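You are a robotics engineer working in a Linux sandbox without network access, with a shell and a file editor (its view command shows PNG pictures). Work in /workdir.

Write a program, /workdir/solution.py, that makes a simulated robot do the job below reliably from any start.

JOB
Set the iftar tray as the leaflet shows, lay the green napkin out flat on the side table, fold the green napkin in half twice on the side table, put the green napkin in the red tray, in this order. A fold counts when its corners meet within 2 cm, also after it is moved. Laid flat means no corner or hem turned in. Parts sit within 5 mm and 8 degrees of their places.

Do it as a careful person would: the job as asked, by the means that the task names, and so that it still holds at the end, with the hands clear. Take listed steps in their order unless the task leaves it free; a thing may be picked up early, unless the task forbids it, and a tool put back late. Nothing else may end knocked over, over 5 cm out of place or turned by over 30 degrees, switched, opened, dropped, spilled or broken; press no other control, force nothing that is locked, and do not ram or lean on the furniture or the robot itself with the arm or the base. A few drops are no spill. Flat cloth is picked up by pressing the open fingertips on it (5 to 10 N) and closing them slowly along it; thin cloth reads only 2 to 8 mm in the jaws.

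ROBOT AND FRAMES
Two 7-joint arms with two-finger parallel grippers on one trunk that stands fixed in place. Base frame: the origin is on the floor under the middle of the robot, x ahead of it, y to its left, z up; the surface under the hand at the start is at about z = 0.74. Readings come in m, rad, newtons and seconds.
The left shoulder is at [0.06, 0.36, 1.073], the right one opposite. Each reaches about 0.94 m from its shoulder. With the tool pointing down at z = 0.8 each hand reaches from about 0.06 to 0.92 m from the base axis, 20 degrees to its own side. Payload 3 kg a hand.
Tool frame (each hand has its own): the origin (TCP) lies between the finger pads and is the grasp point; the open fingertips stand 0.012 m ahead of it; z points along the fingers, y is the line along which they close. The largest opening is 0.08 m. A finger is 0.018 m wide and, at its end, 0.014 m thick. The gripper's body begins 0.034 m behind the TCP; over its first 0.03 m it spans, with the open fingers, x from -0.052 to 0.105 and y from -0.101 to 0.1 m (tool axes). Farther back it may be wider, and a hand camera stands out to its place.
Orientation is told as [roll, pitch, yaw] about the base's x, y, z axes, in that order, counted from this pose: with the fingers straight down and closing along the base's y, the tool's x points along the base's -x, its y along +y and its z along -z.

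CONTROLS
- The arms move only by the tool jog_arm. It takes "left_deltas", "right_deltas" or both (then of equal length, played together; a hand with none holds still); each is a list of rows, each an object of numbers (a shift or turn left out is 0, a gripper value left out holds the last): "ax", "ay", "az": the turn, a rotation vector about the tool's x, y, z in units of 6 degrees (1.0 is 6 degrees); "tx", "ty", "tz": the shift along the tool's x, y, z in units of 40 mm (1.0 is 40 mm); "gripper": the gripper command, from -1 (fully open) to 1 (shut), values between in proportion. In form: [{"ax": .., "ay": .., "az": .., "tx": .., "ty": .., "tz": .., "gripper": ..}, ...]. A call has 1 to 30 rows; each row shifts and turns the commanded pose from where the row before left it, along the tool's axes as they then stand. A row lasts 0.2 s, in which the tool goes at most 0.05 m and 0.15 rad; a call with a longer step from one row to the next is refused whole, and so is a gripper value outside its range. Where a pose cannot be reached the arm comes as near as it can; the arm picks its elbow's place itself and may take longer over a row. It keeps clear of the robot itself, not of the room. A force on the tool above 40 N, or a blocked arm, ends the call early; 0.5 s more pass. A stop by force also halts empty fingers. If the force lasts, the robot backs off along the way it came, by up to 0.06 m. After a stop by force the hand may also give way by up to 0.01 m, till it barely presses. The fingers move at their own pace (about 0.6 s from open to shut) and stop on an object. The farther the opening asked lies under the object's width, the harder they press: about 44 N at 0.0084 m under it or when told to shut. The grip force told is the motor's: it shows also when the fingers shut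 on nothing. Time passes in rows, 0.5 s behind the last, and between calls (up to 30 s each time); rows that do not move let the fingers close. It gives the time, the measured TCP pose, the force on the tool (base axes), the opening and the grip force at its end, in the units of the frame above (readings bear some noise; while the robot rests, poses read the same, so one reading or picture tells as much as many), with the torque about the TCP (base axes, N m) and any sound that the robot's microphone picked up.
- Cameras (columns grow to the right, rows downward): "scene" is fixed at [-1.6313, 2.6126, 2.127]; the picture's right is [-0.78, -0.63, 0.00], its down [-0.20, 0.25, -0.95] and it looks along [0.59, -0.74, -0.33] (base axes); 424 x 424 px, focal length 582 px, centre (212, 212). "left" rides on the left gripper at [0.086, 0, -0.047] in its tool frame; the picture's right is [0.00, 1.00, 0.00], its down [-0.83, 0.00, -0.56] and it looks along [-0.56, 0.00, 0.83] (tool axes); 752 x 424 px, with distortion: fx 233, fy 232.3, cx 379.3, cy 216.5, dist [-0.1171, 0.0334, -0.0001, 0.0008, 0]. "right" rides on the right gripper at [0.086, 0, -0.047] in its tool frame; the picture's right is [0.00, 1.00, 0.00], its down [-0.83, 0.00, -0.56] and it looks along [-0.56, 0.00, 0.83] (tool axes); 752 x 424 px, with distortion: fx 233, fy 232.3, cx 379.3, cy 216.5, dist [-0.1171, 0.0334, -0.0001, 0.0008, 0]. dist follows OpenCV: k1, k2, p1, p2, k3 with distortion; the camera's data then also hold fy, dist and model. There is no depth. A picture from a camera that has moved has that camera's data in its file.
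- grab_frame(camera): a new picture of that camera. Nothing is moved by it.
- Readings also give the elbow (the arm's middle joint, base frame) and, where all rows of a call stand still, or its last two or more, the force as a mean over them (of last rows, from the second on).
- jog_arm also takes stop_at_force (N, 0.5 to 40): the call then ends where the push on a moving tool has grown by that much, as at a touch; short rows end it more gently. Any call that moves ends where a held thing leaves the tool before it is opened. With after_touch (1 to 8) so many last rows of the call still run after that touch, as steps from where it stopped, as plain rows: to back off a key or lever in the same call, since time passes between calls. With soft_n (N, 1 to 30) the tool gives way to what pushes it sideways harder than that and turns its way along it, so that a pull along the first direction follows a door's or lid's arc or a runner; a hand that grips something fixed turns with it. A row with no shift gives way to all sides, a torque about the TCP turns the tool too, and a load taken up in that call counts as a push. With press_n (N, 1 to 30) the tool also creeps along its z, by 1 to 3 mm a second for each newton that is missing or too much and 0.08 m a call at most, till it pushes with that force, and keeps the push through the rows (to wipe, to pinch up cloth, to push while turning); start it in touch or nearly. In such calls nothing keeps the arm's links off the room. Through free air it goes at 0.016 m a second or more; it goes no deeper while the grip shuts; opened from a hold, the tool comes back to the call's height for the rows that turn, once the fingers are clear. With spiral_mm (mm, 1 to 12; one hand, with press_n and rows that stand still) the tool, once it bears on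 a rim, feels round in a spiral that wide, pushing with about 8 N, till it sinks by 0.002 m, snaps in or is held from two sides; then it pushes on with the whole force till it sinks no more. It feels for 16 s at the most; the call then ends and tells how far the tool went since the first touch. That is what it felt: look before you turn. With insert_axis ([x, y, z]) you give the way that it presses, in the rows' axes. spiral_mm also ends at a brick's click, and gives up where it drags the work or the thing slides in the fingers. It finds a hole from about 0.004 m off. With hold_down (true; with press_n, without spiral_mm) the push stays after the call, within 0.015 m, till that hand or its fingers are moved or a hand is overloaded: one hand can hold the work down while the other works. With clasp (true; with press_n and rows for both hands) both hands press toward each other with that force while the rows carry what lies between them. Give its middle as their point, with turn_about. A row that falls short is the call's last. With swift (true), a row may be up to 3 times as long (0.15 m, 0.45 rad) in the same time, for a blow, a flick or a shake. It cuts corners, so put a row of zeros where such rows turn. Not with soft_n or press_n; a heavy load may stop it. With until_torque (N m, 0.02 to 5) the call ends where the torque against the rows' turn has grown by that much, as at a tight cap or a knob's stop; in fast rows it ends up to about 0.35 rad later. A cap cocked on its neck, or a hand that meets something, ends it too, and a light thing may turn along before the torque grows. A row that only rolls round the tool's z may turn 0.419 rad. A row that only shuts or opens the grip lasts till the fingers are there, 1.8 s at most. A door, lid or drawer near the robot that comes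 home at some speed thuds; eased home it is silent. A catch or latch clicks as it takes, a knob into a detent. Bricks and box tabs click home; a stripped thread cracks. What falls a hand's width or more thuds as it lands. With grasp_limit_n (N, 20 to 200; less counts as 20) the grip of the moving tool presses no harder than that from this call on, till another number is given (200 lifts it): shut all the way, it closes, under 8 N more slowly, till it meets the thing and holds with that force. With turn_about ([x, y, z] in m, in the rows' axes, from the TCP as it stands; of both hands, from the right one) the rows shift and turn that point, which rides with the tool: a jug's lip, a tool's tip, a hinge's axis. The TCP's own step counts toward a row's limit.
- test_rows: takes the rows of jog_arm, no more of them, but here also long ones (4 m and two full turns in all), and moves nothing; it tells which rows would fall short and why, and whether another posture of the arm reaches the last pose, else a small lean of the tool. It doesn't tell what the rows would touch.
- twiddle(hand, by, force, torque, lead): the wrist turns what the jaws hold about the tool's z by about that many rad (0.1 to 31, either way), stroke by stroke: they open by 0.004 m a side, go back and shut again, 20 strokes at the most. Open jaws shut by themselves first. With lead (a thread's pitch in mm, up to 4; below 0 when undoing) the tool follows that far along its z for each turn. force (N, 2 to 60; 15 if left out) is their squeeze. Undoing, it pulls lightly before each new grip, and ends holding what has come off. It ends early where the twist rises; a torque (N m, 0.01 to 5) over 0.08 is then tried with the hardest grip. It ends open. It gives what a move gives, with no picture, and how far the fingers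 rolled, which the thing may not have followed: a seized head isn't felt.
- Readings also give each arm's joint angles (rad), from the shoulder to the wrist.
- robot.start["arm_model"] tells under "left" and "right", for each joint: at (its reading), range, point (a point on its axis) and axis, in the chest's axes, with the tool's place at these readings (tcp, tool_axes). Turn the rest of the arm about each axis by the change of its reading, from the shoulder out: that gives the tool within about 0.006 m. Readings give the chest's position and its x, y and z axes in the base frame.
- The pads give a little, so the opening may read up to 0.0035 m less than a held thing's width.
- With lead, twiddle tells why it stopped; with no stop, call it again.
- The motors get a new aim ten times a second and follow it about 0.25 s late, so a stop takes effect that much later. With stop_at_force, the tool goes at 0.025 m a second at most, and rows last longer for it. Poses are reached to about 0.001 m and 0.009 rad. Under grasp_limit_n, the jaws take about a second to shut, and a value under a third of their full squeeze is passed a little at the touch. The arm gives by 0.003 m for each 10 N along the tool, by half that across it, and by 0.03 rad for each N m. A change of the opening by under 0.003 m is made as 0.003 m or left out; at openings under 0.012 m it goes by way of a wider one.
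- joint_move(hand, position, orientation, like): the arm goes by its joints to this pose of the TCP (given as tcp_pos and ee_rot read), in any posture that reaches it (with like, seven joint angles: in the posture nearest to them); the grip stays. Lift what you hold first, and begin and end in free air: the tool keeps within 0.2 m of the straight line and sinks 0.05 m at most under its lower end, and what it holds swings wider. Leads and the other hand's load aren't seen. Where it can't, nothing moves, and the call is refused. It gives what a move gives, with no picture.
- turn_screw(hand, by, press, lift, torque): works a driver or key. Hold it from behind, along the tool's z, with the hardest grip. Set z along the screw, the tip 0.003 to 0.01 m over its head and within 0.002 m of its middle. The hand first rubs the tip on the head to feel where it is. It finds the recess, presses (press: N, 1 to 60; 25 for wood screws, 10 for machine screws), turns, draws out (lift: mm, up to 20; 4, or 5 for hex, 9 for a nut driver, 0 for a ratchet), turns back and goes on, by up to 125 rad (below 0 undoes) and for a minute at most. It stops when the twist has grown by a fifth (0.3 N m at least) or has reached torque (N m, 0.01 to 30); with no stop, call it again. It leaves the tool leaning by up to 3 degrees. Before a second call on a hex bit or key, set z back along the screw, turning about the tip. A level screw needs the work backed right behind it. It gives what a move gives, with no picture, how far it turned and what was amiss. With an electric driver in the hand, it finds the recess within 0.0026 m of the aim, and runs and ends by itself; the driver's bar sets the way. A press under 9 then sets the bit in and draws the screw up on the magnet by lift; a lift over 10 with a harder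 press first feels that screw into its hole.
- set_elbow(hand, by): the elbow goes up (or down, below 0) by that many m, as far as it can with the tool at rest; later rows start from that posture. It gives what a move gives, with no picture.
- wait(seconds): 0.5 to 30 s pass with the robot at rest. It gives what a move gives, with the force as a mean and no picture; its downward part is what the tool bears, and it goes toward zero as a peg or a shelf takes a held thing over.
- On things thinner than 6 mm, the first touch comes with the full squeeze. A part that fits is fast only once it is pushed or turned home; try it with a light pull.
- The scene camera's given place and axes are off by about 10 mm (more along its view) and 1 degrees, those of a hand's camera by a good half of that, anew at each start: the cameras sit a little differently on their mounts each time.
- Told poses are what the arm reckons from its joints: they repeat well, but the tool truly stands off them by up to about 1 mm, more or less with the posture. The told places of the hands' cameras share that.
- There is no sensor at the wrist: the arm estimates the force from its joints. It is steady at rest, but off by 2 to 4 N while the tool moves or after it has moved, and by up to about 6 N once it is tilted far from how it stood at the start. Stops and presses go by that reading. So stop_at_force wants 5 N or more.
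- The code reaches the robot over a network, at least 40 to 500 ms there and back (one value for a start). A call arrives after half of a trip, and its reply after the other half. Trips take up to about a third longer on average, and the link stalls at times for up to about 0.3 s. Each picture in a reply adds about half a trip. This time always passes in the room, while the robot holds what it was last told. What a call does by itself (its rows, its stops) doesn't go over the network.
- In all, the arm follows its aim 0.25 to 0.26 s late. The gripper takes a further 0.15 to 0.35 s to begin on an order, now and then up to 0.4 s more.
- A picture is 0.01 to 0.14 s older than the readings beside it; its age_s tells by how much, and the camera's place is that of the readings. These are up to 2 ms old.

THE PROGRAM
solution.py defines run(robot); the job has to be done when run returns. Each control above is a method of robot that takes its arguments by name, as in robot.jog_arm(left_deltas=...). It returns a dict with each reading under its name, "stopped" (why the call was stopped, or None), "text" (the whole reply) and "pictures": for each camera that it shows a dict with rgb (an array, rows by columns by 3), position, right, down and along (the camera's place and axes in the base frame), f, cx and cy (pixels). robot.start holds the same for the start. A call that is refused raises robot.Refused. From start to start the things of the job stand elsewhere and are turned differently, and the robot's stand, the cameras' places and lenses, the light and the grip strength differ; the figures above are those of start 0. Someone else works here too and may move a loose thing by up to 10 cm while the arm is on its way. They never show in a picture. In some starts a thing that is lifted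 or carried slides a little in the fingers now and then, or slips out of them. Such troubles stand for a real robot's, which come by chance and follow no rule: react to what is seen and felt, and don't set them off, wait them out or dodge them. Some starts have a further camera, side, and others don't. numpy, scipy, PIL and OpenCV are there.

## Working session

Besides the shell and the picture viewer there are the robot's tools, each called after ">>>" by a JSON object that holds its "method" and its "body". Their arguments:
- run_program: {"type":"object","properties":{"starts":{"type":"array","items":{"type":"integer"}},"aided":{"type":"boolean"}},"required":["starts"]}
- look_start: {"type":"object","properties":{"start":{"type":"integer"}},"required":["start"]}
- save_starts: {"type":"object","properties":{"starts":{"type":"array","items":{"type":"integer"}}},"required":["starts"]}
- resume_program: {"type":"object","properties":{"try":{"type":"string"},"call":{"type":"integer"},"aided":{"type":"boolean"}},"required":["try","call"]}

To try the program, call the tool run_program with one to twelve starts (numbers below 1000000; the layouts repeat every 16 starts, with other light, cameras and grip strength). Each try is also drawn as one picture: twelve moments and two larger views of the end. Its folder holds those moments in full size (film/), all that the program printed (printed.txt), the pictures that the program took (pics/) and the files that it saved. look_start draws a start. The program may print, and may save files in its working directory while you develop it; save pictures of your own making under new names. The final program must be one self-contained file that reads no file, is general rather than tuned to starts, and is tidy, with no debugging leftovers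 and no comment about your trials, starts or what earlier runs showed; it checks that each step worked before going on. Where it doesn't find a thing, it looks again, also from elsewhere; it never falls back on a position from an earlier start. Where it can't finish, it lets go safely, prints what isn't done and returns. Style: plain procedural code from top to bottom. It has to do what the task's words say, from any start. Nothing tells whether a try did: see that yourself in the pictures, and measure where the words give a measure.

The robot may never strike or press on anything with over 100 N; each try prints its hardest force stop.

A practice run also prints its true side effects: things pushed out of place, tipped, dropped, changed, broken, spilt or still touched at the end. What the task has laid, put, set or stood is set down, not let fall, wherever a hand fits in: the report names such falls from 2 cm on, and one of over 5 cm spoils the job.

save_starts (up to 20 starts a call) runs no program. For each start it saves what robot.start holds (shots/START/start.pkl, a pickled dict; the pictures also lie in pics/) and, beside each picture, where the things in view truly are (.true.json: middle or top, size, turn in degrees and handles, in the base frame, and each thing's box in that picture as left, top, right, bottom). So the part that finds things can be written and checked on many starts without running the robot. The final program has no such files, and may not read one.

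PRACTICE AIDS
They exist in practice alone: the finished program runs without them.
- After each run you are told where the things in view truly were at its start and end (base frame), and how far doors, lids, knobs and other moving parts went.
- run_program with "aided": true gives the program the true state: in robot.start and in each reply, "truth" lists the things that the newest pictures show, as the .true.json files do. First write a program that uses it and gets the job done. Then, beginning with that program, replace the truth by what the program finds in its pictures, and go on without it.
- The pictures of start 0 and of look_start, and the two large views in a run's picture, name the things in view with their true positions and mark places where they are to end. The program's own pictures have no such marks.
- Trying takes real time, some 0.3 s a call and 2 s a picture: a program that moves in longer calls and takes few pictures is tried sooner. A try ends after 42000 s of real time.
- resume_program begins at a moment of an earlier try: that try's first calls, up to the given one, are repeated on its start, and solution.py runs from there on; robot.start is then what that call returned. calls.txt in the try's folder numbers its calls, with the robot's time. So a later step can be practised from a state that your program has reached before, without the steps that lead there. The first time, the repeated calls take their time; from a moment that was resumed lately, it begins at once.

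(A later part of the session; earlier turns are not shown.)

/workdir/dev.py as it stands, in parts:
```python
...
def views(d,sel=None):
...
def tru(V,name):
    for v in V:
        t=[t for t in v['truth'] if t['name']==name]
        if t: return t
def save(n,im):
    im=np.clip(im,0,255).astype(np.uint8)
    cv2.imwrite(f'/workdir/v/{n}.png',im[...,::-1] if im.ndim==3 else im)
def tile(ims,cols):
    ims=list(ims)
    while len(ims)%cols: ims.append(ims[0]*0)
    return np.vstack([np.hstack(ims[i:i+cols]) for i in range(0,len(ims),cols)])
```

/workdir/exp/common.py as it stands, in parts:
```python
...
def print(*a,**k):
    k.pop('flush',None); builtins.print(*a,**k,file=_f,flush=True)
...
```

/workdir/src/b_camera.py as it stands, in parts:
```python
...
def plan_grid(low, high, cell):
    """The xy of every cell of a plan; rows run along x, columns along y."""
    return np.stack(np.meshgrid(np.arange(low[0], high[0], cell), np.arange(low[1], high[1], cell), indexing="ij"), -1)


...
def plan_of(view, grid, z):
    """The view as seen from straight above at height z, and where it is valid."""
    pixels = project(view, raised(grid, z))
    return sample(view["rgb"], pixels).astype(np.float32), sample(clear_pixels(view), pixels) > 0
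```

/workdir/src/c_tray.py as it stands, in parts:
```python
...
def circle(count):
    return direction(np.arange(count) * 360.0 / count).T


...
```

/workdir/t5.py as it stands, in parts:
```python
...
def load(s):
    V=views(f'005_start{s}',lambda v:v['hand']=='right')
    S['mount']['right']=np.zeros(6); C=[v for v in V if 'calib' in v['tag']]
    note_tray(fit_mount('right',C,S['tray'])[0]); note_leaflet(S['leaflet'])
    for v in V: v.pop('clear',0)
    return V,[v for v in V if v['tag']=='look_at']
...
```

```bash
cd /workdir && cat src/d_room.py exp/common.py
```

```text
# ---------------------------------------------------------------- the leaflet, and room for the hands

LEAFLET_LEAN = np.radians(28)
# The red patches in the leaflet's lower row of panels: across the sheet, and up along it.
LEAFLET_PATCHES = ([(0.116, 0.019), (0.187, 0.019), (0.187, 0.122), (0.116, 0.122)],
                   [(0.028, 0.112), (0.096, 0.104), (0.073, 0.035), (0.006, 0.045)],
                   [(-0.198, 0.014), (-0.078, 0.014), (-0.078, 0.06), (-0.19, 0.06)],
                   [(-0.078, 0.014), (0.0, 0.014), (0.0, 0.03), (-0.078, 0.03)])
SHOULDER = {"left": np.array([0.06, 0.36, 1.073]), "right": np.array([0.06, -0.36, 1.073])}


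def on_leaflet(frame, grid):
    """Base points of sheet points (up, across); the frame lies in the middle of the sheet's foot."""
    xy = placed(frame, np.stack([grid[..., 1], grid[..., 0] * np.sin(LEAFLET_LEAN)], -1))
    return np.concatenate([xy, TABLE_Z + grid[..., :1] * np.cos(LEAFLET_LEAN)], -1)


def find_leaflet(view):
    """The leaflet's frame and how well it matches the view (1 at best)."""
    cell = 0.005
    model = np.zeros((27, 85), np.float32)
    for patch in LEAFLET_PATCHES:
        cv2.fillPoly(model, [np.round((np.array(patch) + [0.21, 0]) / cell).astype(np.int32)], 1)
    rgb = cv2.blur(view["rgb"], (3, 3)).astype(np.float32)
    red = np.where(clear_pixels(view), is_red(rgb) & (rgb[..., 0] > 1.3 * rgb[..., 1]), 0.4).astype(np.float32)
    grid = plan_grid([0, -0.65], [0.134, 0.65], cell)
    best, best_match = None, -1.0
    for x in np.arange(0.52, 0.96, 0.008):
        for yaw in np.arange(-123.0, -56.0, 3.0):
            frame = np.array([x, view["position"][1], yaw])
            match = cv2.matchTemplate(sample(red, project(view, on_leaflet(frame, grid))), model, cv2.TM_CCOEFF_NORMED)[0]
            if match.max() > best_match:
                best, best_match = np.r_[placed(frame, [grid[0, match.argmax() + 42, 1], 0]), yaw], match.max()
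    return best, best_match


def note_leaflet(frame):
    sheet = on_leaflet(frame, plan_grid([0, -0.215], [0.305, 0.216], 0.01)).reshape(-1, 3)
    stand = raised(placed(frame, plan_grid([-0.215, 0], [0.216, 0.2], 0.01).reshape(-1, 2)), TABLE_Z + 0.003)
    S["leaflet"] = frame
    S["obstacles"]["leaflet"] = np.vstack([sheet, stand])


def note_tray(frame):
    cells = plan_grid(-TRAY_HALF, TRAY_HALF + 0.001, 0.005).reshape(-1, 2)
    rim = cells[(np.abs(cells) > TRAY_HALF - 0.006).any(1)]
    S["tray"] = frame
    S["obstacles"]["tray"] = raised(placed(frame, rim), TABLE_Z + 0.016)


def hand_boxes(opening):
    """The hand as boxes (low corner, high corner) in its tool frame; the fingers come first."""
    half = opening / 2
    return np.array([[[-0.009, half, -0.01], [0.009, half + 0.014, TIP]],
                     [[-0.009, -half - 0.014, -0.01], [0.009, -half, TIP]],
                     [[-0.011, half + 0.003, -0.034], [0.011, half + 0.026, -0.01]],
                     [[-0.011, -half - 0.026, -0.034], [0.011, -half - 0.003, -0.01]],
                     [[-0.026, -0.103, -0.11], [0.026, 0.103, -0.034]],
                     [[-0.052, -0.02, -0.11], [-0.026, 0.02, -0.034]],
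                     [[0.026, -0.025, -0.1], [0.106, 0.025, -0.034]],
                     [[-0.055, -0.06, -0.3], [0.06, 0.06, -0.09]]])


def clearance(place, axes, opening=MAX_GAP, ignore=()):
    """The least distance of the hand in this pose from the known things, the wall and, fingers aside, the table."""
    boxes = hand_boxes(opening)
    body = place + np.vstack([box_corners(*box.T) for box in boxes[4:]]) @ axes.T
    least = min(0.1, body[:, 2].min() - TABLE_Z, body[:, 1].min() - S["wall"])
    for name, points in S["obstacles"].items():
        near = points[np.abs(points - place).max(1) < 0.33]
        if name not in ignore and len(near):
            local = ((near - place) @ axes)[:, None]
            outside = np.maximum(boxes[:, 0] - local, local - boxes[:, 1])
            least = min(least, (np.linalg.norm(np.maximum(outside, 0), axis=2) + np.minimum(outside.max(2), 0)).min())
    return least


def reach_margin(hand, place, axes):
    """How far the pose lies inside the arm's reach, in metres; below 0 it is out of reach."""
    arm = place - 0.207 * axes[:, 2] - SHOULDER[hand]
    outward = unit(at(arm, 0) - axes[:, 2] * (at(arm, 0) @ axes[:, 2]))
    length = np.linalg.norm(arm - 0.088 * outward)
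    twist = np.degrees(np.arctan2(-outward @ axes[:, 1], -outward @ axes[:, 0]))
    twist = wrap(twist - (45 if hand == "right" else -45))
    return min(0.7 - length, length - 0.23, (148 - abs(twist)) * 0.003)


def in_reach(hand, place, axes):
    """The pose at place, leaned toward or away from the shoulder as little as the arm needs."""
    place = np.asarray(place, float)
    hinge = np.cross(place - SHOULDER[hand], UP)
    leaned = (turn(hinge, lean) @ axes for lean in sorted(range(-45, 46, 3), key=abs))
    return place, next((a for a in leaned if reach_margin(hand, place, a) > 0), axes)


def viewing_pose(target, yaw, pitch, distance):
    """The pose in which the camera sees target from that distance, well clear of the fingers."""
    axes = attitude(yaw, pitch)
    sight = axes @ np.array([-np.sin(np.radians(42)), 0, np.cos(np.radians(42))])
    return target - distance * sight - axes @ CAMERA_PLACE, axes


def way_is_clear(hand, start, goal, opening=MAX_GAP, ignore=(), margin=0.012):
    first, last = angles_of(hand, start[1]), angles_of(hand, goal[1])
    count = int(max(np.linalg.norm(goal[0] - start[0]) / 0.02, np.abs(last - first).sum() / 10)) + 2
    return all(clearance(start[0] + part * (goal[0] - start[0]), attitude(*(first + part * (last - first))), opening, ignore) > margin
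               for part in np.linspace(0, 1, count)[1:-1])


def route(hand, goal, lowest=0.0, opening=MAX_GAP, ignore=()):
    """Poses that lead to goal: up as far as is needed, across, and down."""
    start = pose(hand)
    for back in (0.0, 0.08):
        for z in np.arange(max(lowest, min(start[0][2], goal[0][2])), 1.06, 0.02):
            path = [(at(p, max(z, p[2])), axes) for p, axes in (start, goal)]
            if back:
                path[1:1] = [(p - [back if p[0] > 0.45 else 0, 0, 0], axes) for p, axes in path]
            if all(way_is_clear(hand, a, b, opening, ignore) for a, b in zip(path, path[1:])):
                return path + [goal]
    return [(at(p, max(1.06, p[2])), axes) for p, axes in (start, goal)] + [goal]


def look_at(hand, target, yaw, pitch=25.0, distance=0.24):
    """A view of target from about the asked side, or None if the hand finds no room for it."""
    for more_yaw in (0, 20, -20, 45, -45):
        for more_pitch, farther in ((0, 0), (0, 0.04), (-15, 0.02), (-15, 0.07), (-30, 0.05), (-30, 0.12), (-40, 0.16)):
            goal = viewing_pose(target, yaw + more_yaw, max(pitch + more_pitch, -20), distance + farther)
            if reach_margin(hand, *goal) > 0 and clearance(*goal) > 0.025:
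                if follow({hand: route(hand, goal)}, opening=MAX_GAP):
                    return None
                return look(hand)
    return None


def bearing(hand, xy):
    return heading(np.asarray(xy)[:2] - SHOULDER[hand][:2])


def park(hand):
    side = 1 if hand == "left" else -1
    y = S["tray"][1] + (0.5 if hand == "left" else -0.3)
    follow({hand: route(hand, (np.array([0.42, y, 1.0]), attitude(-20 * side)))})


def calibrate(hand):
    """Look at the two rings from several sides and fit the camera's mount to them."""
    side = 1 if hand == "right" else -1
    target = at(placed(S["tray"], (BOWL_RING + GLASS_RING) / 2), TRAY_Z)
    views = [look_at(hand, target, bearing(hand, target) + side * yaw, pitch, distance)
             for yaw, pitch, distance in ((-50, 28, 0.25), (0, -5, 0.3), (55, 30, 0.34), (115, 20, 0.25))]
    frame, misfit = fit_mount(hand, [view for view in views if view], S["tray"])
    return frame if misfit < 0.0007 else None


def find_tray(hand):
    """Find the empty tray from above, looking from further places if need be."""
    y = S["tray"][1] if "tray" in S else pose(hand)[0][1] + 0.05
    for x, aside in ((0.5, 0.0), (0.58, 0.1), (0.45, -0.1), (0.5, 0.2)):
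        move(hand, [x, y + aside, 1.05], attitude(0, 20), opening=MAX_GAP)
        frame = tray_from_rings(look(hand))
        if frame is not None:
            note_tray(frame)
            return True
    return False


def locate_leaflet(hand):
    for aside in (0.0, 0.12, -0.12):
        move(hand, [0.53, S["tray"][1] + aside, 1.05], attitude(0, -12))
        frame, match = find_leaflet(look(hand))
        if match > 0.55:
            note_leaflet(frame)
            return True
    return False


import pickle, time, builtins, sys, traceback
np.set_printoptions(precision=4,suppress=True,linewidth=200)
cv2.setNumThreads(1)
_f=open('log.txt','w'); _p=open('log.pkl','wb')
def print(*a,**k):
    k.pop('flush',None); builtins.print(*a,**k,file=_f,flush=True)
def tr(name):
    return [t for t in S.get('truth',[]) if t['name']==name]
def _truth(r):
    if r.get('truth'):
        names={t['name'] for t in r['truth']}
        S['truth']=[t for t in S.get('truth',[]) if t['name'] not in names]+r['truth']
def look(hand,tag=''):
    r=S['robot'].grab_frame(camera=hand); _truth(r)
    v=dict(r['pictures'][hand],hand=hand,tool=pose(hand),gap=gap(hand))
    S['npic']=S.get('npic',-1)+1
    who='/'.join(f.name for f in traceback.extract_stack()[:-1] if f.name in globals() and f.name not in('run','main','_run'))
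    pickle.dump(dict(v,rgb=cv2.imencode('.png',v['rgb'])[1],truth=r.get('truth'),tag=tag or who,n=S['npic'],mount={h:m.copy() for h,m in S['mount'].items()},state={k:S[k] for k in ('tray','leaflet','table','board','things') if k in S}),_p); _p.flush()
    print(f"  [pic {S['npic']} {hand} call {S['robot'].n} t {S['reading']['time']} {who}]")
    v['n']=S['npic']
    return v
def rep(h,tag=''):
    r=S['reading']; print(tag,'call',S['robot'].n,'t',r['time'],round(time.time()-S['t0']),r['stopped'],pose(h)[0],angles_of(h,pose(h)[1]).round(1),'F',force(h),'gap',gap(h),r[h+'_finger_force'],flush=True)
def nap():
    n=tr('green napkin')[0]; print('   napkin',n['own_corners'],n['lies_open'],n['top_z']); return np.array(n['own_corners']),np.array(n['centre'])
def keep(name):
    pickle.dump({k:v for k,v in S.items() if k not in('robot','reading','t0','npic')},open(f'{name}.pkl','wb')); print('KEPT',name,'at call',S['robot'].n)
def restore(path):
    S.update(pickle.load(open('/workdir/runs/'+path+'.pkl','rb')))
class Wrap:
    def __init__(s,r): s.r=r; s.n=0
    def __getattr__(s,k):
        a=getattr(s.r,k)
        if k in('start','Refused'): return a
        def f(**kw):
            s.n+=1; r=a(**kw); _truth(r)
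            extra=[l for l in r['text'].split('\n') if not l.startswith(('time','left_','right_','chest','head pan','taken','left joints','right joints','stops so far'))]
            if extra: print('    !',s.n,k,' | '.join(extra)[:300])
            return r
        return f
_run=globals().get('run')
def run(robot):
    robot=Wrap(robot)
    S.update(robot=robot,reading=robot.start,truth=robot.start.get('truth',[]),t0=time.time(),mount={h:np.zeros(6) for h in HANDS},obstacles={},wall=-1.0)
    try: (globals().get('main') or _run)(robot)
    except Exception: print(traceback.format_exc())
_TRAYS=np.array([[.552,-.247],[.529,-.245],[.491,-.283],[.422,-.032],[.424,-.219],[.45,-.042],[.49,-.126],[.411,-.118],[.537,-.228],[.464,.047],[.423,-.036],[.448,-.175],[.42,-.087],[.542,-.252],[.447,-.12],[.434,-.162]])
def layout():
    c=[t for t in tr('red tray') if 'centre' in t][0]['centre']; return int(np.linalg.norm(_TRAYS-c[:2],axis=1).argmin())
import os
START=int(os.getcwd().split('start')[-1]) if 'start' in os.getcwd() else -1
def spy(name,after=None):
    f=globals()[name]
    def g(*a,**k):
        short=lambda x:'{..}' if isinstance(x,dict) else '[..]' if isinstance(x,list) and x and isinstance(x[0],dict) else np.round(x,4) if isinstance(x,float) else x
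        r=f(*a,**k); print(f"{name} call {S['robot'].n} t {S['reading']['time']}:",*[short(x) for x in a],'->',short(r))
        if after: after(r,*a)
        return r
    globals()[name]=g
def true_room():
    T=[t for t in tr('red tray') if 'centre' in t][0]; note_tray(np.r_[T['centre'][:2],T['yaw']])
    L=tr('iftar tray leaflet')[0]; note_leaflet(np.r_[placed(np.r_[L['centre'][:2],L['yaw']],[0,-0.096]),L['yaw']])
    tb=tr('side table')[0]['top']; S['table']=(tb[0]-0.4,tb[1]+0.61); S['wall']=tb[1]-0.61
def seen(n,*a):
    if n: print('   area',round(n['area']/0.09,3),n['whole'],*rectangle_of(n),'hems',[(int(1000*np.linalg.norm(b-a)),int(heading(b-a))) for a,b in hems_of(n)])
    if tr('green napkin'): nap()
def spy_cloth():
    spy('see_napkin',seen); spy('pinch',lambda r,P:[rep(h,'   ') for h in P]); spy('lift_and_lay'); spy('shake_out')
RUNNO=int(os.path.basename(os.getcwd())[:3]) if 'start' in os.getcwd() else -1
def tpinch(P,w,n,step=0.007):
    for h,(p,A) in P.items(): follow({h:route(h,(p+0.04*UP,A),0.83,w)},opening=w)
    follow({h:[g] for h,g in P.items()},step=0.015)
    jog({h:[{}]*4+[{'gripper':grip_value(o)} for o in np.arange(w-step,0.0115,-step)]+[{'gripper':1},{}] for h in P},press_n=n,grasp_limit_n=200)
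    return [(round(pose(h)[0][2],4),gap(h),S['reading'][h+'_finger_force'],force(h)[2]) for h in P]
def rub(h,w,n,step=0.005):
    jog({h:[{}]*3+[{'gripper':grip_value(o)} for o in np.arange(w-step,0.0115,-step)]+[{'gripper':1},{}]},press_n=n,grasp_limit_n=200)
    print('   rub',w,n,'t',S['reading']['time'],round(pose(h)[0][2],4),gap(h),S['reading'][h+'_finger_force'],force(h)[2])
def thick(h,xy,A,tries,want):
    w=tries[0][0]; follow({h:route(h,(at(xy,PINCH_Z+0.04),A),0.82,w)},opening=w); move(h,at(xy,PINCH_Z+0.002),step=0.015)
    for i,(w,n) in enumerate(tries):
        if i: jog({h:[{}]+[{'gripper':grip_value(w)}]},press_n=6)
        rub(h,w,n)
        if gap(h)>want: break
```

```bash
cd /workdir && cat src/h_napkin.py exp/e8.py
```

```text
# ---------------------------------------------------------------- seeing the napkin

NAPKIN = 0.30
CLOTH_CELL = 0.001


def napkin_in(view, middle, z=TABLE_Z + 0.002):
    """The napkin's outline (counter-clockwise from above) and the plan it was taken from, or None."""
    grid = plan_grid(middle - 0.36, middle + 0.36, CLOTH_CELL)
    rgb, valid = plan_of(view, grid, z)
    red, green, blue = np.moveaxis(cv2.GaussianBlur(rgb, (0, 0), 0.8), -1, 0)
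    greenness = (green - red) / (green + 15)
    plain = np.median(greenness[valid & (np.abs(greenness) < 0.2)])
    mask = ((greenness > plain + 0.12) & (green > blue) & valid).astype(np.uint8)
    mask &= cv2.dilate(cv2.erode((greenness > plain + 0.22).astype(np.uint8), np.ones((5, 5))), np.ones((41, 41)))
    mask = cv2.morphologyEx(mask, cv2.MORPH_OPEN, np.ones((3, 3)))
    mask = cv2.morphologyEx(mask, cv2.MORPH_CLOSE, cv2.getStructuringElement(cv2.MORPH_ELLIPSE, (21, 21)))
    contour = max(cv2.findContours(mask, cv2.RETR_EXTERNAL, cv2.CHAIN_APPROX_NONE)[0], key=cv2.contourArea, default=None)
    if contour is None or cv2.contourArea(contour) * CLOTH_CELL ** 2 < 0.004:
        return None
    filled = cv2.fillPoly(np.zeros_like(mask), [contour], 1)
    outline = grid[contour[:, 0, 1], contour[:, 0, 0]]
    if cv2.contourArea(outline.astype(np.float32), oriented=True) < 0:
        outline = outline[::-1]
    hidden = cv2.erode(valid.astype(np.uint8), np.ones((7, 7)), borderValue=0) == 0
    return {"outline": outline, "middle": grid[filled > 0].mean(0), "area": filled.sum() * CLOTH_CELL ** 2,
            "whole": not (hidden & (filled > 0)).any(), "origin": grid[0, 0], "light": np.log(rgb[..., 0] + 20)}


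def left_of(way):
    return np.array([-way[1], way[0]])


def weave_along(napkin, start, end):
    """Whether the checked pattern just inside this stretch of outline runs along and across it."""
    length, way = np.linalg.norm(end - start), unit(end - start)
    strip = start + plan_grid([0.005, 0.006], [length - 0.005, 0.032], CLOTH_CELL) @ np.array([way, left_of(way)])
    light = cv2.GaussianBlur(sample(napkin["light"], (strip - napkin["origin"])[..., ::-1] / CLOTH_CELL), (0, 0), 1.2)
    slope = np.gradient(light, axis=0) + 1j * np.gradient(light, axis=1)
    pattern = (np.abs(slope) ** 2 * np.exp(4j * np.angle(slope))).sum() / ((np.abs(slope) ** 2).sum() + 1e-9)
    return abs(pattern) > 0.3 and abs(np.angle(pattern, deg=True)) / 4 < 6.5


def hems_of(napkin):
    """The straight stretches of the outline that follow the weave, longest first, each with the cloth to its left."""
    outline = napkin["outline"]
    bends = cv2.approxPolyDP(outline.astype(np.float32), 0.003, True)[:, 0]
    bends = sorted(int(np.linalg.norm(outline - bend, axis=1).argmin()) for bend in bends)
    stretches = []
    for first in bends:
        for last in bends:
            indices = np.arange(first, first + (last - first) % len(outline) + 1) % len(outline)
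            chord = outline[last] - outline[first]
            off = (outline[indices] - outline[first]) @ left_of(unit(chord))
            if np.linalg.norm(chord) > 0.05 and off.min() > -0.007 and off.max() < 0.012:
                stretches.append((np.linalg.norm(chord), indices))
    hems, used = [], np.zeros(len(outline), bool)
    for _, indices in sorted(stretches, key=lambda s: -s[0]):
        start, end = outline[indices[[0, -1]]]
        if used[indices].mean() < 0.3 and weave_along(napkin, start, end):
            used[indices] = True
            hems.append((start, end))
    return hems


def rectangle_of(napkin):
    """The least rectangle round the outline: its frame, its sides, and how far the outline stays from its corners."""
    centre, sides, angle = cv2.minAreaRect((napkin["outline"] / CLOTH_CELL).astype(np.float32))
    frame, sides = np.r_[np.array(centre) * CLOTH_CELL, angle], np.array(sides) * CLOTH_CELL
    if sides[0] < sides[1]:
        frame[2], sides = angle - 90, sides[::-1]
    corners = placed(frame, np.array([[1, 1], [-1, 1], [-1, -1], [1, -1]]) * sides / 2)
    return frame, sides, np.linalg.norm(napkin["outline"][:, None] - corners, axis=2).min(0)


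def lies_flat(napkin):
    _, sides, missing = rectangle_of(napkin)
    return napkin["area"] > 0.94 * NAPKIN ** 2 and sides.min() > NAPKIN - 0.012 and missing.max() < 0.014


def see_napkin(middle, z=TABLE_Z + 0.002):
    """Look down on the napkin with the left hand, from new places until it is wholly in the picture."""
    napkin = None
    for aside in ([0, 0], [0, 0], [0.12, 0], [-0.12, 0], [0, -0.12]):
        spot = napkin["middle"] if napkin else middle + aside
        axes = attitude(-90, 22)
        goal = in_reach("left", at(np.clip(spot, [0.36, -1], [0.62, 1]), 1.1) - axes @ CAMERA_PLACE, axes)
        follow({"left": route("left", goal)}, opening=MAX_GAP)
        napkin = napkin_in(look("left"), spot, z)
        if napkin and napkin["whole"]:
            break
    return napkin


# ---------------------------------------------------------------- handling cloth

PINCH_GAP = 0.04
PINCH_Z = TABLE_Z + TIP + 0.005
HEM_INSET = 0.028


def holds_cloth(hand):
    return 0.0011 < gap(hand) < 0.02


def reach_down(poses):
    """Bring the open fingers down to the poses. True if they got there."""
    for hand, (place, axes) in poses.items():
        if follow({hand: route(hand, (place + 0.05 * UP, axes), 0.86, PINCH_GAP)}, opening=PINCH_GAP):
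            return False
    follow({hand: [(place + 0.012 * UP, axes), (place + 0.005 * UP, axes), (place, axes)]
            for hand, (place, axes) in poses.items()}, step=0.015)
    return all(np.linalg.norm(pose(hand)[0] - place) < 0.006 for hand, (place, _) in poses.items())


def pinch(poses):
    """Press the open fingertips on the cloth, close them along it and lift a little. True if all hands hold it."""
    if not reach_down(poses):
        return False
    closing = [{"gripper": grip_value(opening)} for opening in (0.033, 0.026, 0.019, 0.012, 0.0)]
    jog({hand: [{}] * 4 + closing + [{}] for hand in poses}, press_n=7, grasp_limit_n=200)
    follow({hand: [(place + 0.02 * UP, axes)] for hand, (place, axes) in poses.items()}, step=0.007)
    return all(holds_cloth(hand) for hand in poses)


def rise(hands):
    follow({hand: [(at(pose(hand)[0], max(0.87, pose(hand)[0][2])), pose(hand)[1])] for hand in hands}, step=0.03)


def unpinch(hands):
    """Set the fingertips down and open them along the cloth, which draws the pinched ridge out again."""
    follow({hand: [(at(pose(hand)[0], PINCH_Z), attitude(*angles_of(hand, pose(hand)[1])[:2]))] for hand in hands}, step=0.015)
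    opening = [{"gripper": grip_value(width)} for width in (0.02, 0.035, 0.05)]
    jog({hand: [{}] * 4 + opening for hand in hands}, press_n=5)
    rise(hands)


def level_pose(hand, place, yaw, pitch=0.0, most=24.0):
    """The pose at place with both fingertips equally high, pitched no more than the arm needs."""
    pitches = sorted(np.arange(-24.0, most + 1, 2), key=lambda p: abs(p - pitch))
    return place, attitude(yaw, next((p for p in pitches if reach_margin(hand, place, attitude(yaw, p)) > 0), pitch))


def pair(middle, yaw, span, z):
    """Poses of both hands, facing each other span apart; yaw is the heading from the right hand to the left."""
    poses = {}
    for hand, side in zip(HANDS, (1, -1)):
        most = np.interp(span, [0.12, 0.24], [-16, 0])
        poses[hand] = level_pose(hand, at(middle + side * direction(yaw) * span / 2, z), yaw - 90 - 90 * side, most, most)
        if z > TABLE_Z + 0.1:
            poses[hand] = in_reach(hand, *poses[hand])
    return poses


def arms_apart(poses):
    """The least distance between the two arms, seen from above."""
    left, right = (np.linspace(SHOULDER[hand], poses[hand][0] - 0.207 * poses[hand][1][:, 2], 30)[:, :2] for hand in HANDS)
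    return np.linalg.norm(left[:, None] - right, axis=2).min()


def room_for(poses):
    """The least of the margins that these poses keep to reach, table edge, other things and each other."""
    front, left = S["table"]
    margins = [(reach_margin(hand, place, axes) * 10, clearance(place, axes, PINCH_GAP) - 0.006,
                place[0] - front - 0.03, left - place[1] - 0.03) for hand, (place, axes) in poses.items()]
    return min(np.min(margins), arms_apart(poses) - 0.15 if len(poses) == 2 else 1)


def follow_pairs(pairs, step=0.035):
    return follow({hand: [poses[hand] for poses in pairs] for hand in HANDS}, step=step)


def pair_yaw(way):
    return 90 + wrap(heading(way) - 90, 180)


def lift_and_lay(middle, yaw, span, hang, end, new_yaw, side):
    """Lift the line that both hands hold till the cloth hangs free, and draw it down onto the table.

    The cloth hangs by hang below the line. The line ends at end, having moved to the left of its
    heading if side is 1, else to its right, so that the cloth trails flat behind it."""
    way = side * left_of(direction(new_yaw))
    length = min(hang, NAPKIN - HEM_INSET)
    start, top = end - way * (length + 0.04), TABLE_Z + hang + 0.05
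    lifting = [pair(middle + (start - middle) * part, yaw + (new_yaw - yaw) * part, span,
                    np.interp(part, [0, 0.5], [TABLE_Z + 0.7 * hang, top])) for part in np.linspace(0, 1, 5)]
    laying = [pair(end - way * back, new_yaw, span, TABLE_Z + TIP + height)
              for back, height in ((length, 0.95 * length), (0.5 * length, 0.42 * length), (0.03, 0.02), (0.0, 0.008))]
    return not follow_pairs(lifting) and not follow_pairs(laying, 0.025)


def grips_on(napkin):
    """Poses in which the left hand could pinch a corner or another tip of the napkin, the best first."""
    outline, found = napkin["outline"], []
    ends = np.array([end for hem in hems_of(napkin) for end in hem] + [[9.0, 9.0]])
    for i in range(0, len(outline), 4):
        sides = unit(outline[(i + 35) % len(outline)] - outline[i]), unit(outline[i - 35] - outline[i])
        inward = left_of(unit(sides[0] - sides[1]))
        worth = inward @ sides[0] + 0.3 * min(2, (np.linalg.norm(ends - outline[i], axis=1) < 0.015).sum())
        found.append((worth, outline[i] + 0.03 * inward, inward))
    for _, xy, inward in sorted(found, key=lambda f: -f[0]):
        for yaw in sorted((-70 + wrap(heading(inward) + more + 70) for more in (90, -90)), key=lambda a: abs(a + 70)):
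            goal = level_pose("left", at(xy, PINCH_Z), yaw)
            if room_for({"left": goal}) > 0:
                yield goal, inward


def shake_out(napkin, spot, skip):
    """Let the napkin hang from one tip and trail it onto the table, which lays its lowest corner free."""
    (place, axes), inward = next(itertools.islice(grips_on(napkin), 8 * skip, None), ((None, None), None))
    if place is None:
        return False
    held = pinch({"left": (place, axes)})
    if held:
        turned = attitude(-90 + wrap(angles_of("left", axes)[0] - heading(inward) + 90, 180))
        end = max(S["table"][0] + 0.05, 0.06 + np.sqrt(max(0, 0.3 ** 2 - (spot[1] - SHOULDER["left"][1]) ** 2)), 0.29)
        path = [(at(place[:2] + 0.3 * (spot - place[:2]), 0.95), axes), (at([0.66, spot[1]], 1.17), turned)]
        path += [([x, spot[1], z], turned) for x, z in ((0.68, 1.14), (end + 0.17, 0.93), (end + 0.04, 0.79), (end, 0.765))]
        held = not follow({"left": [in_reach("left", *goal) for goal in path]}, step=0.04)
    unpinch(["left"])
    return held


def hem_grip(start, end):
    """Middle, yaw and span of the two-handed pinch along this hem, or None if the hands have no room there."""
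    way, span = unit(end - start), np.linalg.norm(end - start) - 0.028
    middle, yaw = (start + end) / 2 + HEM_INSET * left_of(way), pair_yaw(way)
    return (middle, yaw, span) if span > 0.1 and room_for(pair(middle, yaw, span, PINCH_Z)) > 0 else None


def lay_by_hem(hem, spot):
    """Let the napkin hang from a hem and lay it down behind that. Gives the way in which the hem led, or None."""
    middle, yaw, span = hem_grip(*hem)
    side = 1 if (hem[0] - hem[1]) @ direction(yaw) > 0 else -1
    yaws = (90, 80, 100, 70) if span > NAPKIN - 0.06 else (125, 55, 110, 70, 90)
    ways = {new_yaw: side * left_of(direction(new_yaw)) for new_yaw in yaws}
    new_yaw = next((y for y in yaws if room_for(pair(spot + 0.12 * ways[y], y, span, PINCH_Z)) > 0), 90)
    held = pinch(pair(middle, yaw, span, PINCH_Z)) and lift_and_lay(middle, yaw, span, 0.33, spot + 0.12 * ways[new_yaw], new_yaw, side)
    unpinch(HANDS)
    return ways[new_yaw] if held else None


def clear_the_view(spot):
    follow({"right": route("right", in_reach("right", at(spot - [0.05, 0.38], 0.98), attitude(70)))})


def spread_napkin(spot, rounds=12):
    """Lay the napkin out flat round spot. Gives what is then seen of it, or None."""
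    led, misses = None, 0
    for _ in range(rounds):
        clear_the_view(spot)
        napkin = see_napkin(spot)
        if napkin is None or lies_flat(napkin):
            return napkin
        hems = [hem for hem in hems_of(napkin) if hem_grip(*hem)]
        hems.sort(key=lambda hem: -np.linalg.norm(hem[1] - hem[0]) + (0.0 if led is None else 0.06 * led @ left_of(unit(hem[0] - hem[1]))))
        if hems:
            led = lay_by_hem(hems[0], spot)
        else:
            led = np.array([-1.0, 0.0]) if shake_out(napkin, spot, misses) else None
        misses = misses + 1 if led is None else 0
    return None
def diag(P,ang):
    return {h:(p,turn(UP,s*ang)@A) for (h,(p,A)),s in zip(P.items(),(-1,1))}
def main(robot):
    restore('019_start4/flat'); spy_cloth(); spot=S['spot']
    for ang,a,b in ((-90,0.04,0.012),(-90,0.04,0.012),(45,0.036,0.036)):
        C=nap()[0]; m=(C[0,:2]+C[1,:2])/2; yaw=heading(C[0]-C[1]); way=left_of(direction(yaw)); m=m-b*way
        L=np.linalg.norm(C[0]-C[1]); span=max(L-a*2,0.216)
        if L<0.275: break
        if not pinch(diag(pair2(m,yaw,span,PINCH_Z),ang)): break
        e=spot+[-0.12,0]; way=np.array([-1.,0])
        P=lambda b,z,s=0:diag(pair2(e-way*b,90,span-s,0.752+z),ang)
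        follow_pairs([P(0.1,0.2),P(0.24,0.22)]); look('right'); look('left'); rep('left'); rep('right')
        follow_pairs([P(0.12,0.1),P(0.0,0.025)],0.025); nap()
        follow_pairs([P(0.0,0.005)],0.012); look('right'); look('left'); nap()
        jog({h:[{}]*4+[{'gripper':grip_value(w)} for w in (0.02,0.035,0.048)] for h in HANDS},press_n=4); nap(); rep('right')
        rise(HANDS); look('right'); look('left'); print('AFTER',a)
    nap()
def pair2(m,yaw,span,z): return {h:(at(m+s*direction(yaw)*span/2,z),attitude(yaw-90-90*s)) for h,s in zip(HANDS,(1,-1))}
```

```bash
cd /workdir && cat dev.py sheet.py crop.py naps.py tab.py; cat src/c_tray.py; ls runs | sed 's/_.*//' | uniq -c | tr '\n' ' '
```

```text
import sys,pickle,glob,time
for f in sorted(glob.glob('/workdir/src/*.py')): exec(compile(open(f).read(),f,'exec'))
np.set_printoptions(precision=4,suppress=True,linewidth=200)
PIX=0.0
def views(d,sel=None):
    if not d.startswith(('runs','/')): d='/workdir/runs/'+d
    f=open(f'{d}/log.pkl','rb'); V=[]
    while True:
        try: v=pickle.load(f)
        except Exception: break
        S['mount']=v['mount']
        if sel is None or (sel(v) if callable(sel) else v['n'] in sel):
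            v['rgb']=cv2.imdecode(v['rgb'],1); V.append(v); S.update(v['state'])
    S.setdefault('obstacles',{}); S.setdefault('wall',-1.0)
    return V
def tru(V,name):
    for v in V:
        t=[t for t in v['truth'] if t['name']==name]
        if t: return t
def save(n,im):
    im=np.clip(im,0,255).astype(np.uint8)
    cv2.imwrite(f'/workdir/v/{n}.png',im[...,::-1] if im.ndim==3 else im)
def tile(ims,cols):
    ims=list(ims)
    while len(ims)%cols: ims.append(ims[0]*0)
    return np.vstack([np.hstack(ims[i:i+cols]) for i in range(0,len(ims),cols)])
from dev import *
# sheet.py run cols scale [n n n | a-b]  -> v/a.png
d,cols,sc=sys.argv[1],int(sys.argv[2]),float(sys.argv[3])
sel=[]
for a in sys.argv[4:]: sel+=list(range(int(a.split('-')[0]),int(a.split('-')[-1])+1))
ims=[]
for v in views(d,sel or None):
    im=cv2.resize(v['rgb'][::-1,::-1],None,fx=sc,fy=sc,interpolation=cv2.INTER_AREA)
    cv2.putText(im,f"{v['n']} {v['hand'][0]}",(5,18),0,0.6,(255,255,0),2); ims.append(im)
save('a',tile(ims,cols))
from dev import *
# crop.py run cols scale [pics] : the middle of the pictures, round the fingers
d,cols,sc=sys.argv[1],int(sys.argv[2]),float(sys.argv[3]); sel=[]
for a in sys.argv[4:]: sel+=list(range(int(a.split('-')[0]),int(a.split('-')[-1])+1))
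ims=[]
for r in d.split(','):
  for v in views(r,sel or None):
    im=cv2.resize(v['rgb'][::-1,::-1][0:300,222:522],None,fx=sc,fy=sc,interpolation=cv2.INTER_AREA)
    cv2.putText(im,f"{v['n']} {v['hand'][0]}",(5,18),0,0.6,(255,255,0),2); ims.append(im)
save('a',tile(ims,cols))
from dev import *
# naps.py RUNNO start start ... : plans of all see_napkin pictures
ims=[]; K=260
for s in sys.argv[2:]:
  for v in views(f'{sys.argv[1]}_start{s}',lambda v:'see_napkin' in v['tag']):
    n=napkin_in(v,camera_pose(v)[0][:2]); c=n['middle'] if n else camera_pose(v)[0][:2]; r=0.23 if not n or np.ptp(n['outline'],axis=0).max()>0.24 else 0.15; cell=2*r/K
    g=plan_grid(c-r,c+r+0.01,cell)[:K,:K]; im=plan_of(v,g,0.742)[0].copy(); px=lambda p:((p-g[0,0])/cell).astype(np.int32)[::-1].tolist()
    for a,b in (hems_of(n) if n else []): cv2.line(im,px(a),px(b),(0,0,255),1)
    for k in (v['truth'] and tru([v],'green napkin') or [{'own_corners':[]}])[0]['own_corners']: cv2.circle(im,px(k[:2]),4,(255,0,0),1)
    im=im[::-1,::-1].copy(); cv2.putText(im,f"{s} {v['n']}",(5,18),0,0.6,(255,255,0),2); ims.append(im)
save('a',tile(ims,6))
import json,glob,pickle,numpy as np
def things(s):
    out=[]
    for f in glob.glob(f'shots/{s}/pics/*.true.json'):
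        for t in json.load(open(f))['things']:
            t.pop('box',None)
            if t not in out: out.append(t)
    return out
if __name__=='__main__':
  for n in ['red tray','tea glass','steel coaster','glass cover','date bowl','wooden board','iftar tray leaflet','side table']:
    print(n)
    for s in range(18):
        for t in things(s):
            if t['name']==n and (n!='red tray' or 'centre' in t): print('  ',s,t.get('centre',t.get('top')),t['size'] if s<2 or n=='side table' else '',t['yaw'],t.get('tilt'))
  print(set(t['name'] for s in range(20) for t in things(s)))


# ---------------------------------------------------------------- the tray and its two rings

TABLE_Z = 0.74
TRAY_Z = 0.744
RING_RADIUS = 0.0338
# Places on the tray as the leaflet shows it from above: x to the right, y toward the rings.
BOWL_RING = np.array([-0.046, 0.096])
GLASS_RING = np.array([0.052, 0.096])
FREE_END = np.array([0.0, -0.055])
TRAY_HALF = np.array([0.11, 0.16])


def is_red(rgb):
    r, g, b = np.moveaxis(rgb.astype(np.float32), -1, 0)
    return (r > 1.22 * g + 4) & (g - b < 0.36 * (r - g) + 0.12 * g)


def yellowness(view):
    if "yellowness" not in view:
        rgb = view["rgb"].astype(np.float32)
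        view["yellowness"] = rgb[..., 1] - rgb[..., 2]
    return view["yellowness"]


def circle(count):
    return direction(np.arange(count) * 360.0 / count).T


def ring_kernel(radius, width, cell):
    """Answers to a thin bright circle, and not to the edge of a disc."""
    reach = int((radius + 4 * width) / cell)
    off = (np.hypot(*np.mgrid[-reach:reach + 1, -reach:reach + 1]) * cell - radius) / width
    kernel = (1 - off ** 2) * np.exp(-off ** 2 / 2)
    return ((kernel - kernel.mean()) / np.abs(kernel).sum()).astype(np.float32)


def peaks(score, count, spacing):
    """The cells of the highest local maxima, best first."""
    cells = np.argwhere((score == ndimage.maximum_filter(score, spacing)) & (score > 0))
    return [tuple(c) for c in cells[np.argsort(-score[tuple(cells.T)])[:count]]]


def ring_pixels(view, centre, reach=0.007):
    """Pixels on the middle line of the printed ring near centre."""
    radii = RING_RADIUS + np.arange(-reach - 0.003, reach + 0.00301, 0.00025)
    spokes = circle(72)
    pixels = project(view, raised(centre + spokes[:, None] * radii[None, :, None], TRAY_Z))
    ridge = -ndimage.gaussian_filter1d(sample(yellowness(view), pixels), 5, axis=1, order=2, mode="nearest") * 25
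    top = ridge[:, 12:-12].argmax(1) + 12
    rows = np.arange(len(spokes))
    colours = sample(view["rgb"], pixels).astype(np.float32)
    good = is_red(colours[:, :6].mean(1)) & is_red(colours[:, -6:].mean(1)) & sample(clear_pixels(view), pixels).all(1)
    good &= ridge[rows, top] > max(3.0, 0.4 * np.percentile(ridge[rows, top], 75))
    return pixels[rows, top][good]


def fit_circle(points, start, radius):
    return least_squares(lambda c: np.linalg.norm(points - c, axis=1) - radius, start, loss="soft_l1", f_scale=0.001).x


def rings_in(view):
    """Centres of the printed rings that the view shows, and the red cells around them."""
    middle = camera_pose(view)[0][:2]
    grid = plan_grid(middle - 0.55, middle + 0.55, 0.002)
    rgb, valid = plan_of(view, grid, TRAY_Z)
    red = is_red(cv2.blur(rgb, (3, 3))) & valid
    score = cv2.filter2D((rgb[..., 1] - rgb[..., 2]) * valid, -1, ring_kernel(RING_RADIUS, 0.003, 0.002))
    score *= cv2.blur(red.astype(np.float32), (17, 17)) > 0.6
    rings = []
    for cell in peaks(score, 4, 25):
        pixels = ring_pixels(view, grid[cell])
        if len(pixels) >= 36:
            rings.append(fit_circle(on_plane(view, pixels, TRAY_Z), grid[cell], RING_RADIUS))
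    return rings, grid[red]


def placed(frame, points):
    """Base xy of points given in a frame (x, y, heading of its first axis)."""
    return frame[:2] + np.asarray(points) @ np.array([direction(frame[2]), direction(frame[2] + 90)])


def within(frame, points):
    return (np.asarray(points) - frame[:2]) @ np.array([direction(frame[2]), direction(frame[2] + 90)]).T


def tray_from_rings(view):
    """The frame of the empty tray, or None if the view does not show both rings."""
    rings, red = rings_in(view)
    best, most = None, 3000
    for bowl in rings:
        for glass in rings:
            if abs(np.linalg.norm(glass - bowl) - (GLASS_RING - BOWL_RING)[0]) < 0.012:
                frame = np.array([0.0, 0.0, heading(glass - bowl)])
                frame[:2] = (bowl + glass) / 2 - placed(frame, (BOWL_RING + GLASS_RING) / 2)
                inside = (np.abs(within(frame, red)) < TRAY_HALF).all(1).sum()
                if inside > most:
                    best, most = frame, inside
    return best


def fit_mount(hand, views, tray):
    """Fit the camera's mount and the tray's frame to the rings in the views. Gives the frame and the misfit."""
    seen = []
    for view in views:
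        for centre in rings_in(view)[0]:
            ring = min((BOWL_RING, GLASS_RING), key=lambda r: np.linalg.norm(placed(tray, r) - centre))
            seen.append((view, ring, ring_pixels(view, centre)))
    if len(seen) < 6:
        return tray, np.inf

    def misfit(x):
        S["mount"][hand] = x[:6].copy()
        radii = [np.linalg.norm(on_plane(view, pixels, TRAY_Z) - placed(x[6:], ring), axis=1) for view, ring, pixels in seen]
        return np.concatenate([np.concatenate(radii) - RING_RADIUS, np.repeat(0.01 * x[:6], 25)])

    fit = least_squares(misfit, np.r_[S["mount"][hand], tray], loss="soft_l1", f_scale=0.0005, x_scale=[0.01] * 8 + [1])
    return fit.x[6:], float(np.sqrt(np.mean(misfit(fit.x) ** 2)))
      1 002       4 003       2 004      12 005       8 006       6 007       5 008       1 009       1 010       1 011       1 012       1 013       1 014       1 015       1 016       1 017       1 018       9 019       1 020       1 021       1 022       1 023 
```

```bash
cd /workdir && python3 -c "
import json
d=json.load(open('shots/0/'+[f for f in __import__('os').listdir('shots/0') if f.endswith('true.json')][0])) if any(f.endswith('true.json') for f in __import__('os').listdir('shots/0')) else None
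print(d)
"; ls shots/0 shots/0/*/ ; python3 - <<'E'
import json,glob
for f in glob.glob('/workdir/shots/0/pics/*left*.true.json'):
    d=json.load(open(f))
    for t in (d if isinstance(d,list) else d.get('things',d)):
        if 'napkin' in str(t)[:80] or 'tray' in str(t)[:60]: print(t)
E
```

```text
None
shots/0:
pics
start.pkl

shots/0/pics/:
000_left.json
000_left.png
000_left.true.json
000_right.json
000_right.png
000_right.true.json
000_scene.json
000_scene.png
000_scene.true.json
{'name': 'red tray', 'centre': [0.552, -0.247, 0.748], 'size': [0.22, 0.32, 0.016], 'yaw': -87.0, 'tilt': 0, 'foot_top_z': [0.74, 0.756], 'box': [134, 117, 303, 271]}
{'name': 'green napkin', 'centre': [0.619, 0.002, 0.754], 'corners': [[0.517, 0.007, 0.751], [0.677, -0.109, 0.741], [0.733, -0.021, 0.744], [0.633, 0.113, 0.756]], 'top_z': 0.788, 'own_corners': [[0.577, -0.013, 0.741], [0.538, 0.052, 0.742], [0.603, 0.085, 0.746], [0.677, -0.109, 0.741]], 'lies_open': 0.32, 'box': [311, 192, 414, 277]}
{'name': 'red tray', 'top': [0.498, -0.249, 0.744], 'size': [0.2, 0.196], 'yaw': -87.0}
{'name': 'iftar tray leaflet', 'centre': [0.872, -0.259, 0.873], 'size': [0.42, 0.193, 0.265], 'yaw': -86.0, 'tilt': 0, 'foot_top_z': [0.74, 1.005], 'box': [138, 274, 351, 428]}
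```

```bash
cd /workdir && cat > t6.py <<'E'
from dev import *
ims=[]
for s in (0,1,2,3,4,6,7,8,9,10,11,14):
    V=views(f'005_start{s}',[19]); 
    if not V: continue
    v=V[0]; t=tru([v],'green napkin')
    if not t: continue
    t=t[0]; c=np.array(t['centre'][:2]); K=340; r=0.17; cell=2*r/K
    g=plan_grid(c-r,c+r+0.01,cell)[:K,:K]; im=plan_of(v,g,0.748)[0].copy(); px=lambda p:((p-g[0,0])/cell).astype(np.int32)[::-1].tolist()
    for i,k in enumerate(t['own_corners']): cv2.circle(im,px(k[:2]),4,[(255,0,0),(255,255,0),(0,0,255),(255,0,255)][i],2)
    print(s,t['centre'],t['top_z'],t['lies_open'],t['own_corners'])
    im=im[::-1,::-1].copy(); cv2.putText(im,f"{s}",(5,18),0,0.6,(255,255,0),2); ims.append(im)
save('a',tile(ims,4))
E
python3 t6.py
```

```text
0 [0.619, 0.002, 0.754] 0.788 0.32 [[0.577, -0.013, 0.741], [0.538, 0.052, 0.742], [0.603, 0.085, 0.746], [0.677, -0.109, 0.741]]
1 [0.53, -0.015, 0.754] 0.79 0.36 [[0.491, -0.026, 0.741], [0.456, 0.033, 0.757], [0.534, 0.103, 0.77], [0.599, -0.123, 0.741]]
2 [0.574, -0.048, 0.755] 0.79 0.3 [[0.54, -0.073, 0.741], [0.521, -0.008, 0.787], [0.532, 0.018, 0.747], [0.651, -0.141, 0.741]]
3 [0.476, 0.158, 0.759] 0.798 0.27 [[0.447, 0.129, 0.741], [0.393, 0.172, 0.756], [0.443, 0.205, 0.754], [0.563, 0.099, 0.743]]
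4 [0.398, 0.035, 0.757] 0.793 0.31 [[0.36, 0.022, 0.741], [0.319, 0.079, 0.743], [0.37, 0.103, 0.759], [0.468, -0.062, 0.741]]
6 [0.407, 0.13, 0.757] 0.795 0.29 [[0.372, 0.108, 0.741], [0.372, 0.176, 0.786], [0.378, 0.209, 0.741], [0.488, 0.058, 0.741]]
7 [0.437, 0.11, 0.756] 0.798 0.36 [[0.399, 0.092, 0.741], [0.369, 0.162, 0.743], [0.489, 0.255, 0.741], [0.49, 0.006, 0.747]]
8 [0.525, -0.003, 0.755] 0.789 0.29 [[0.494, -0.027, 0.741], [0.475, 0.029, 0.78], [0.474, 0.06, 0.745], [0.62, -0.059, 0.759]]
9 [0.424, 0.277, 0.756] 0.798 0.3 [[0.399, 0.246, 0.741], [0.338, 0.263, 0.75], [0.368, 0.312, 0.744], [0.532, 0.223, 0.741]]
10 [0.501, 0.245, 0.754] 0.786 0.32 [[0.468, 0.23, 0.741], [0.425, 0.294, 0.745], [0.479, 0.314, 0.747], [0.551, 0.131, 0.741]]
11 [0.503, 0.018, 0.756] 0.793 0.33 [[0.466, -0.006, 0.741], [0.437, 0.068, 0.748], [0.461, 0.075, 0.761], [0.6, -0.071, 0.746]]
14 [0.476, 0.08, 0.754] 0.794 0.37 [[0.442, 0.048, 0.741], [0.401, 0.113, 0.741], [0.484, 0.233, 0.741], [0.555, -0.013, 0.741]]
```

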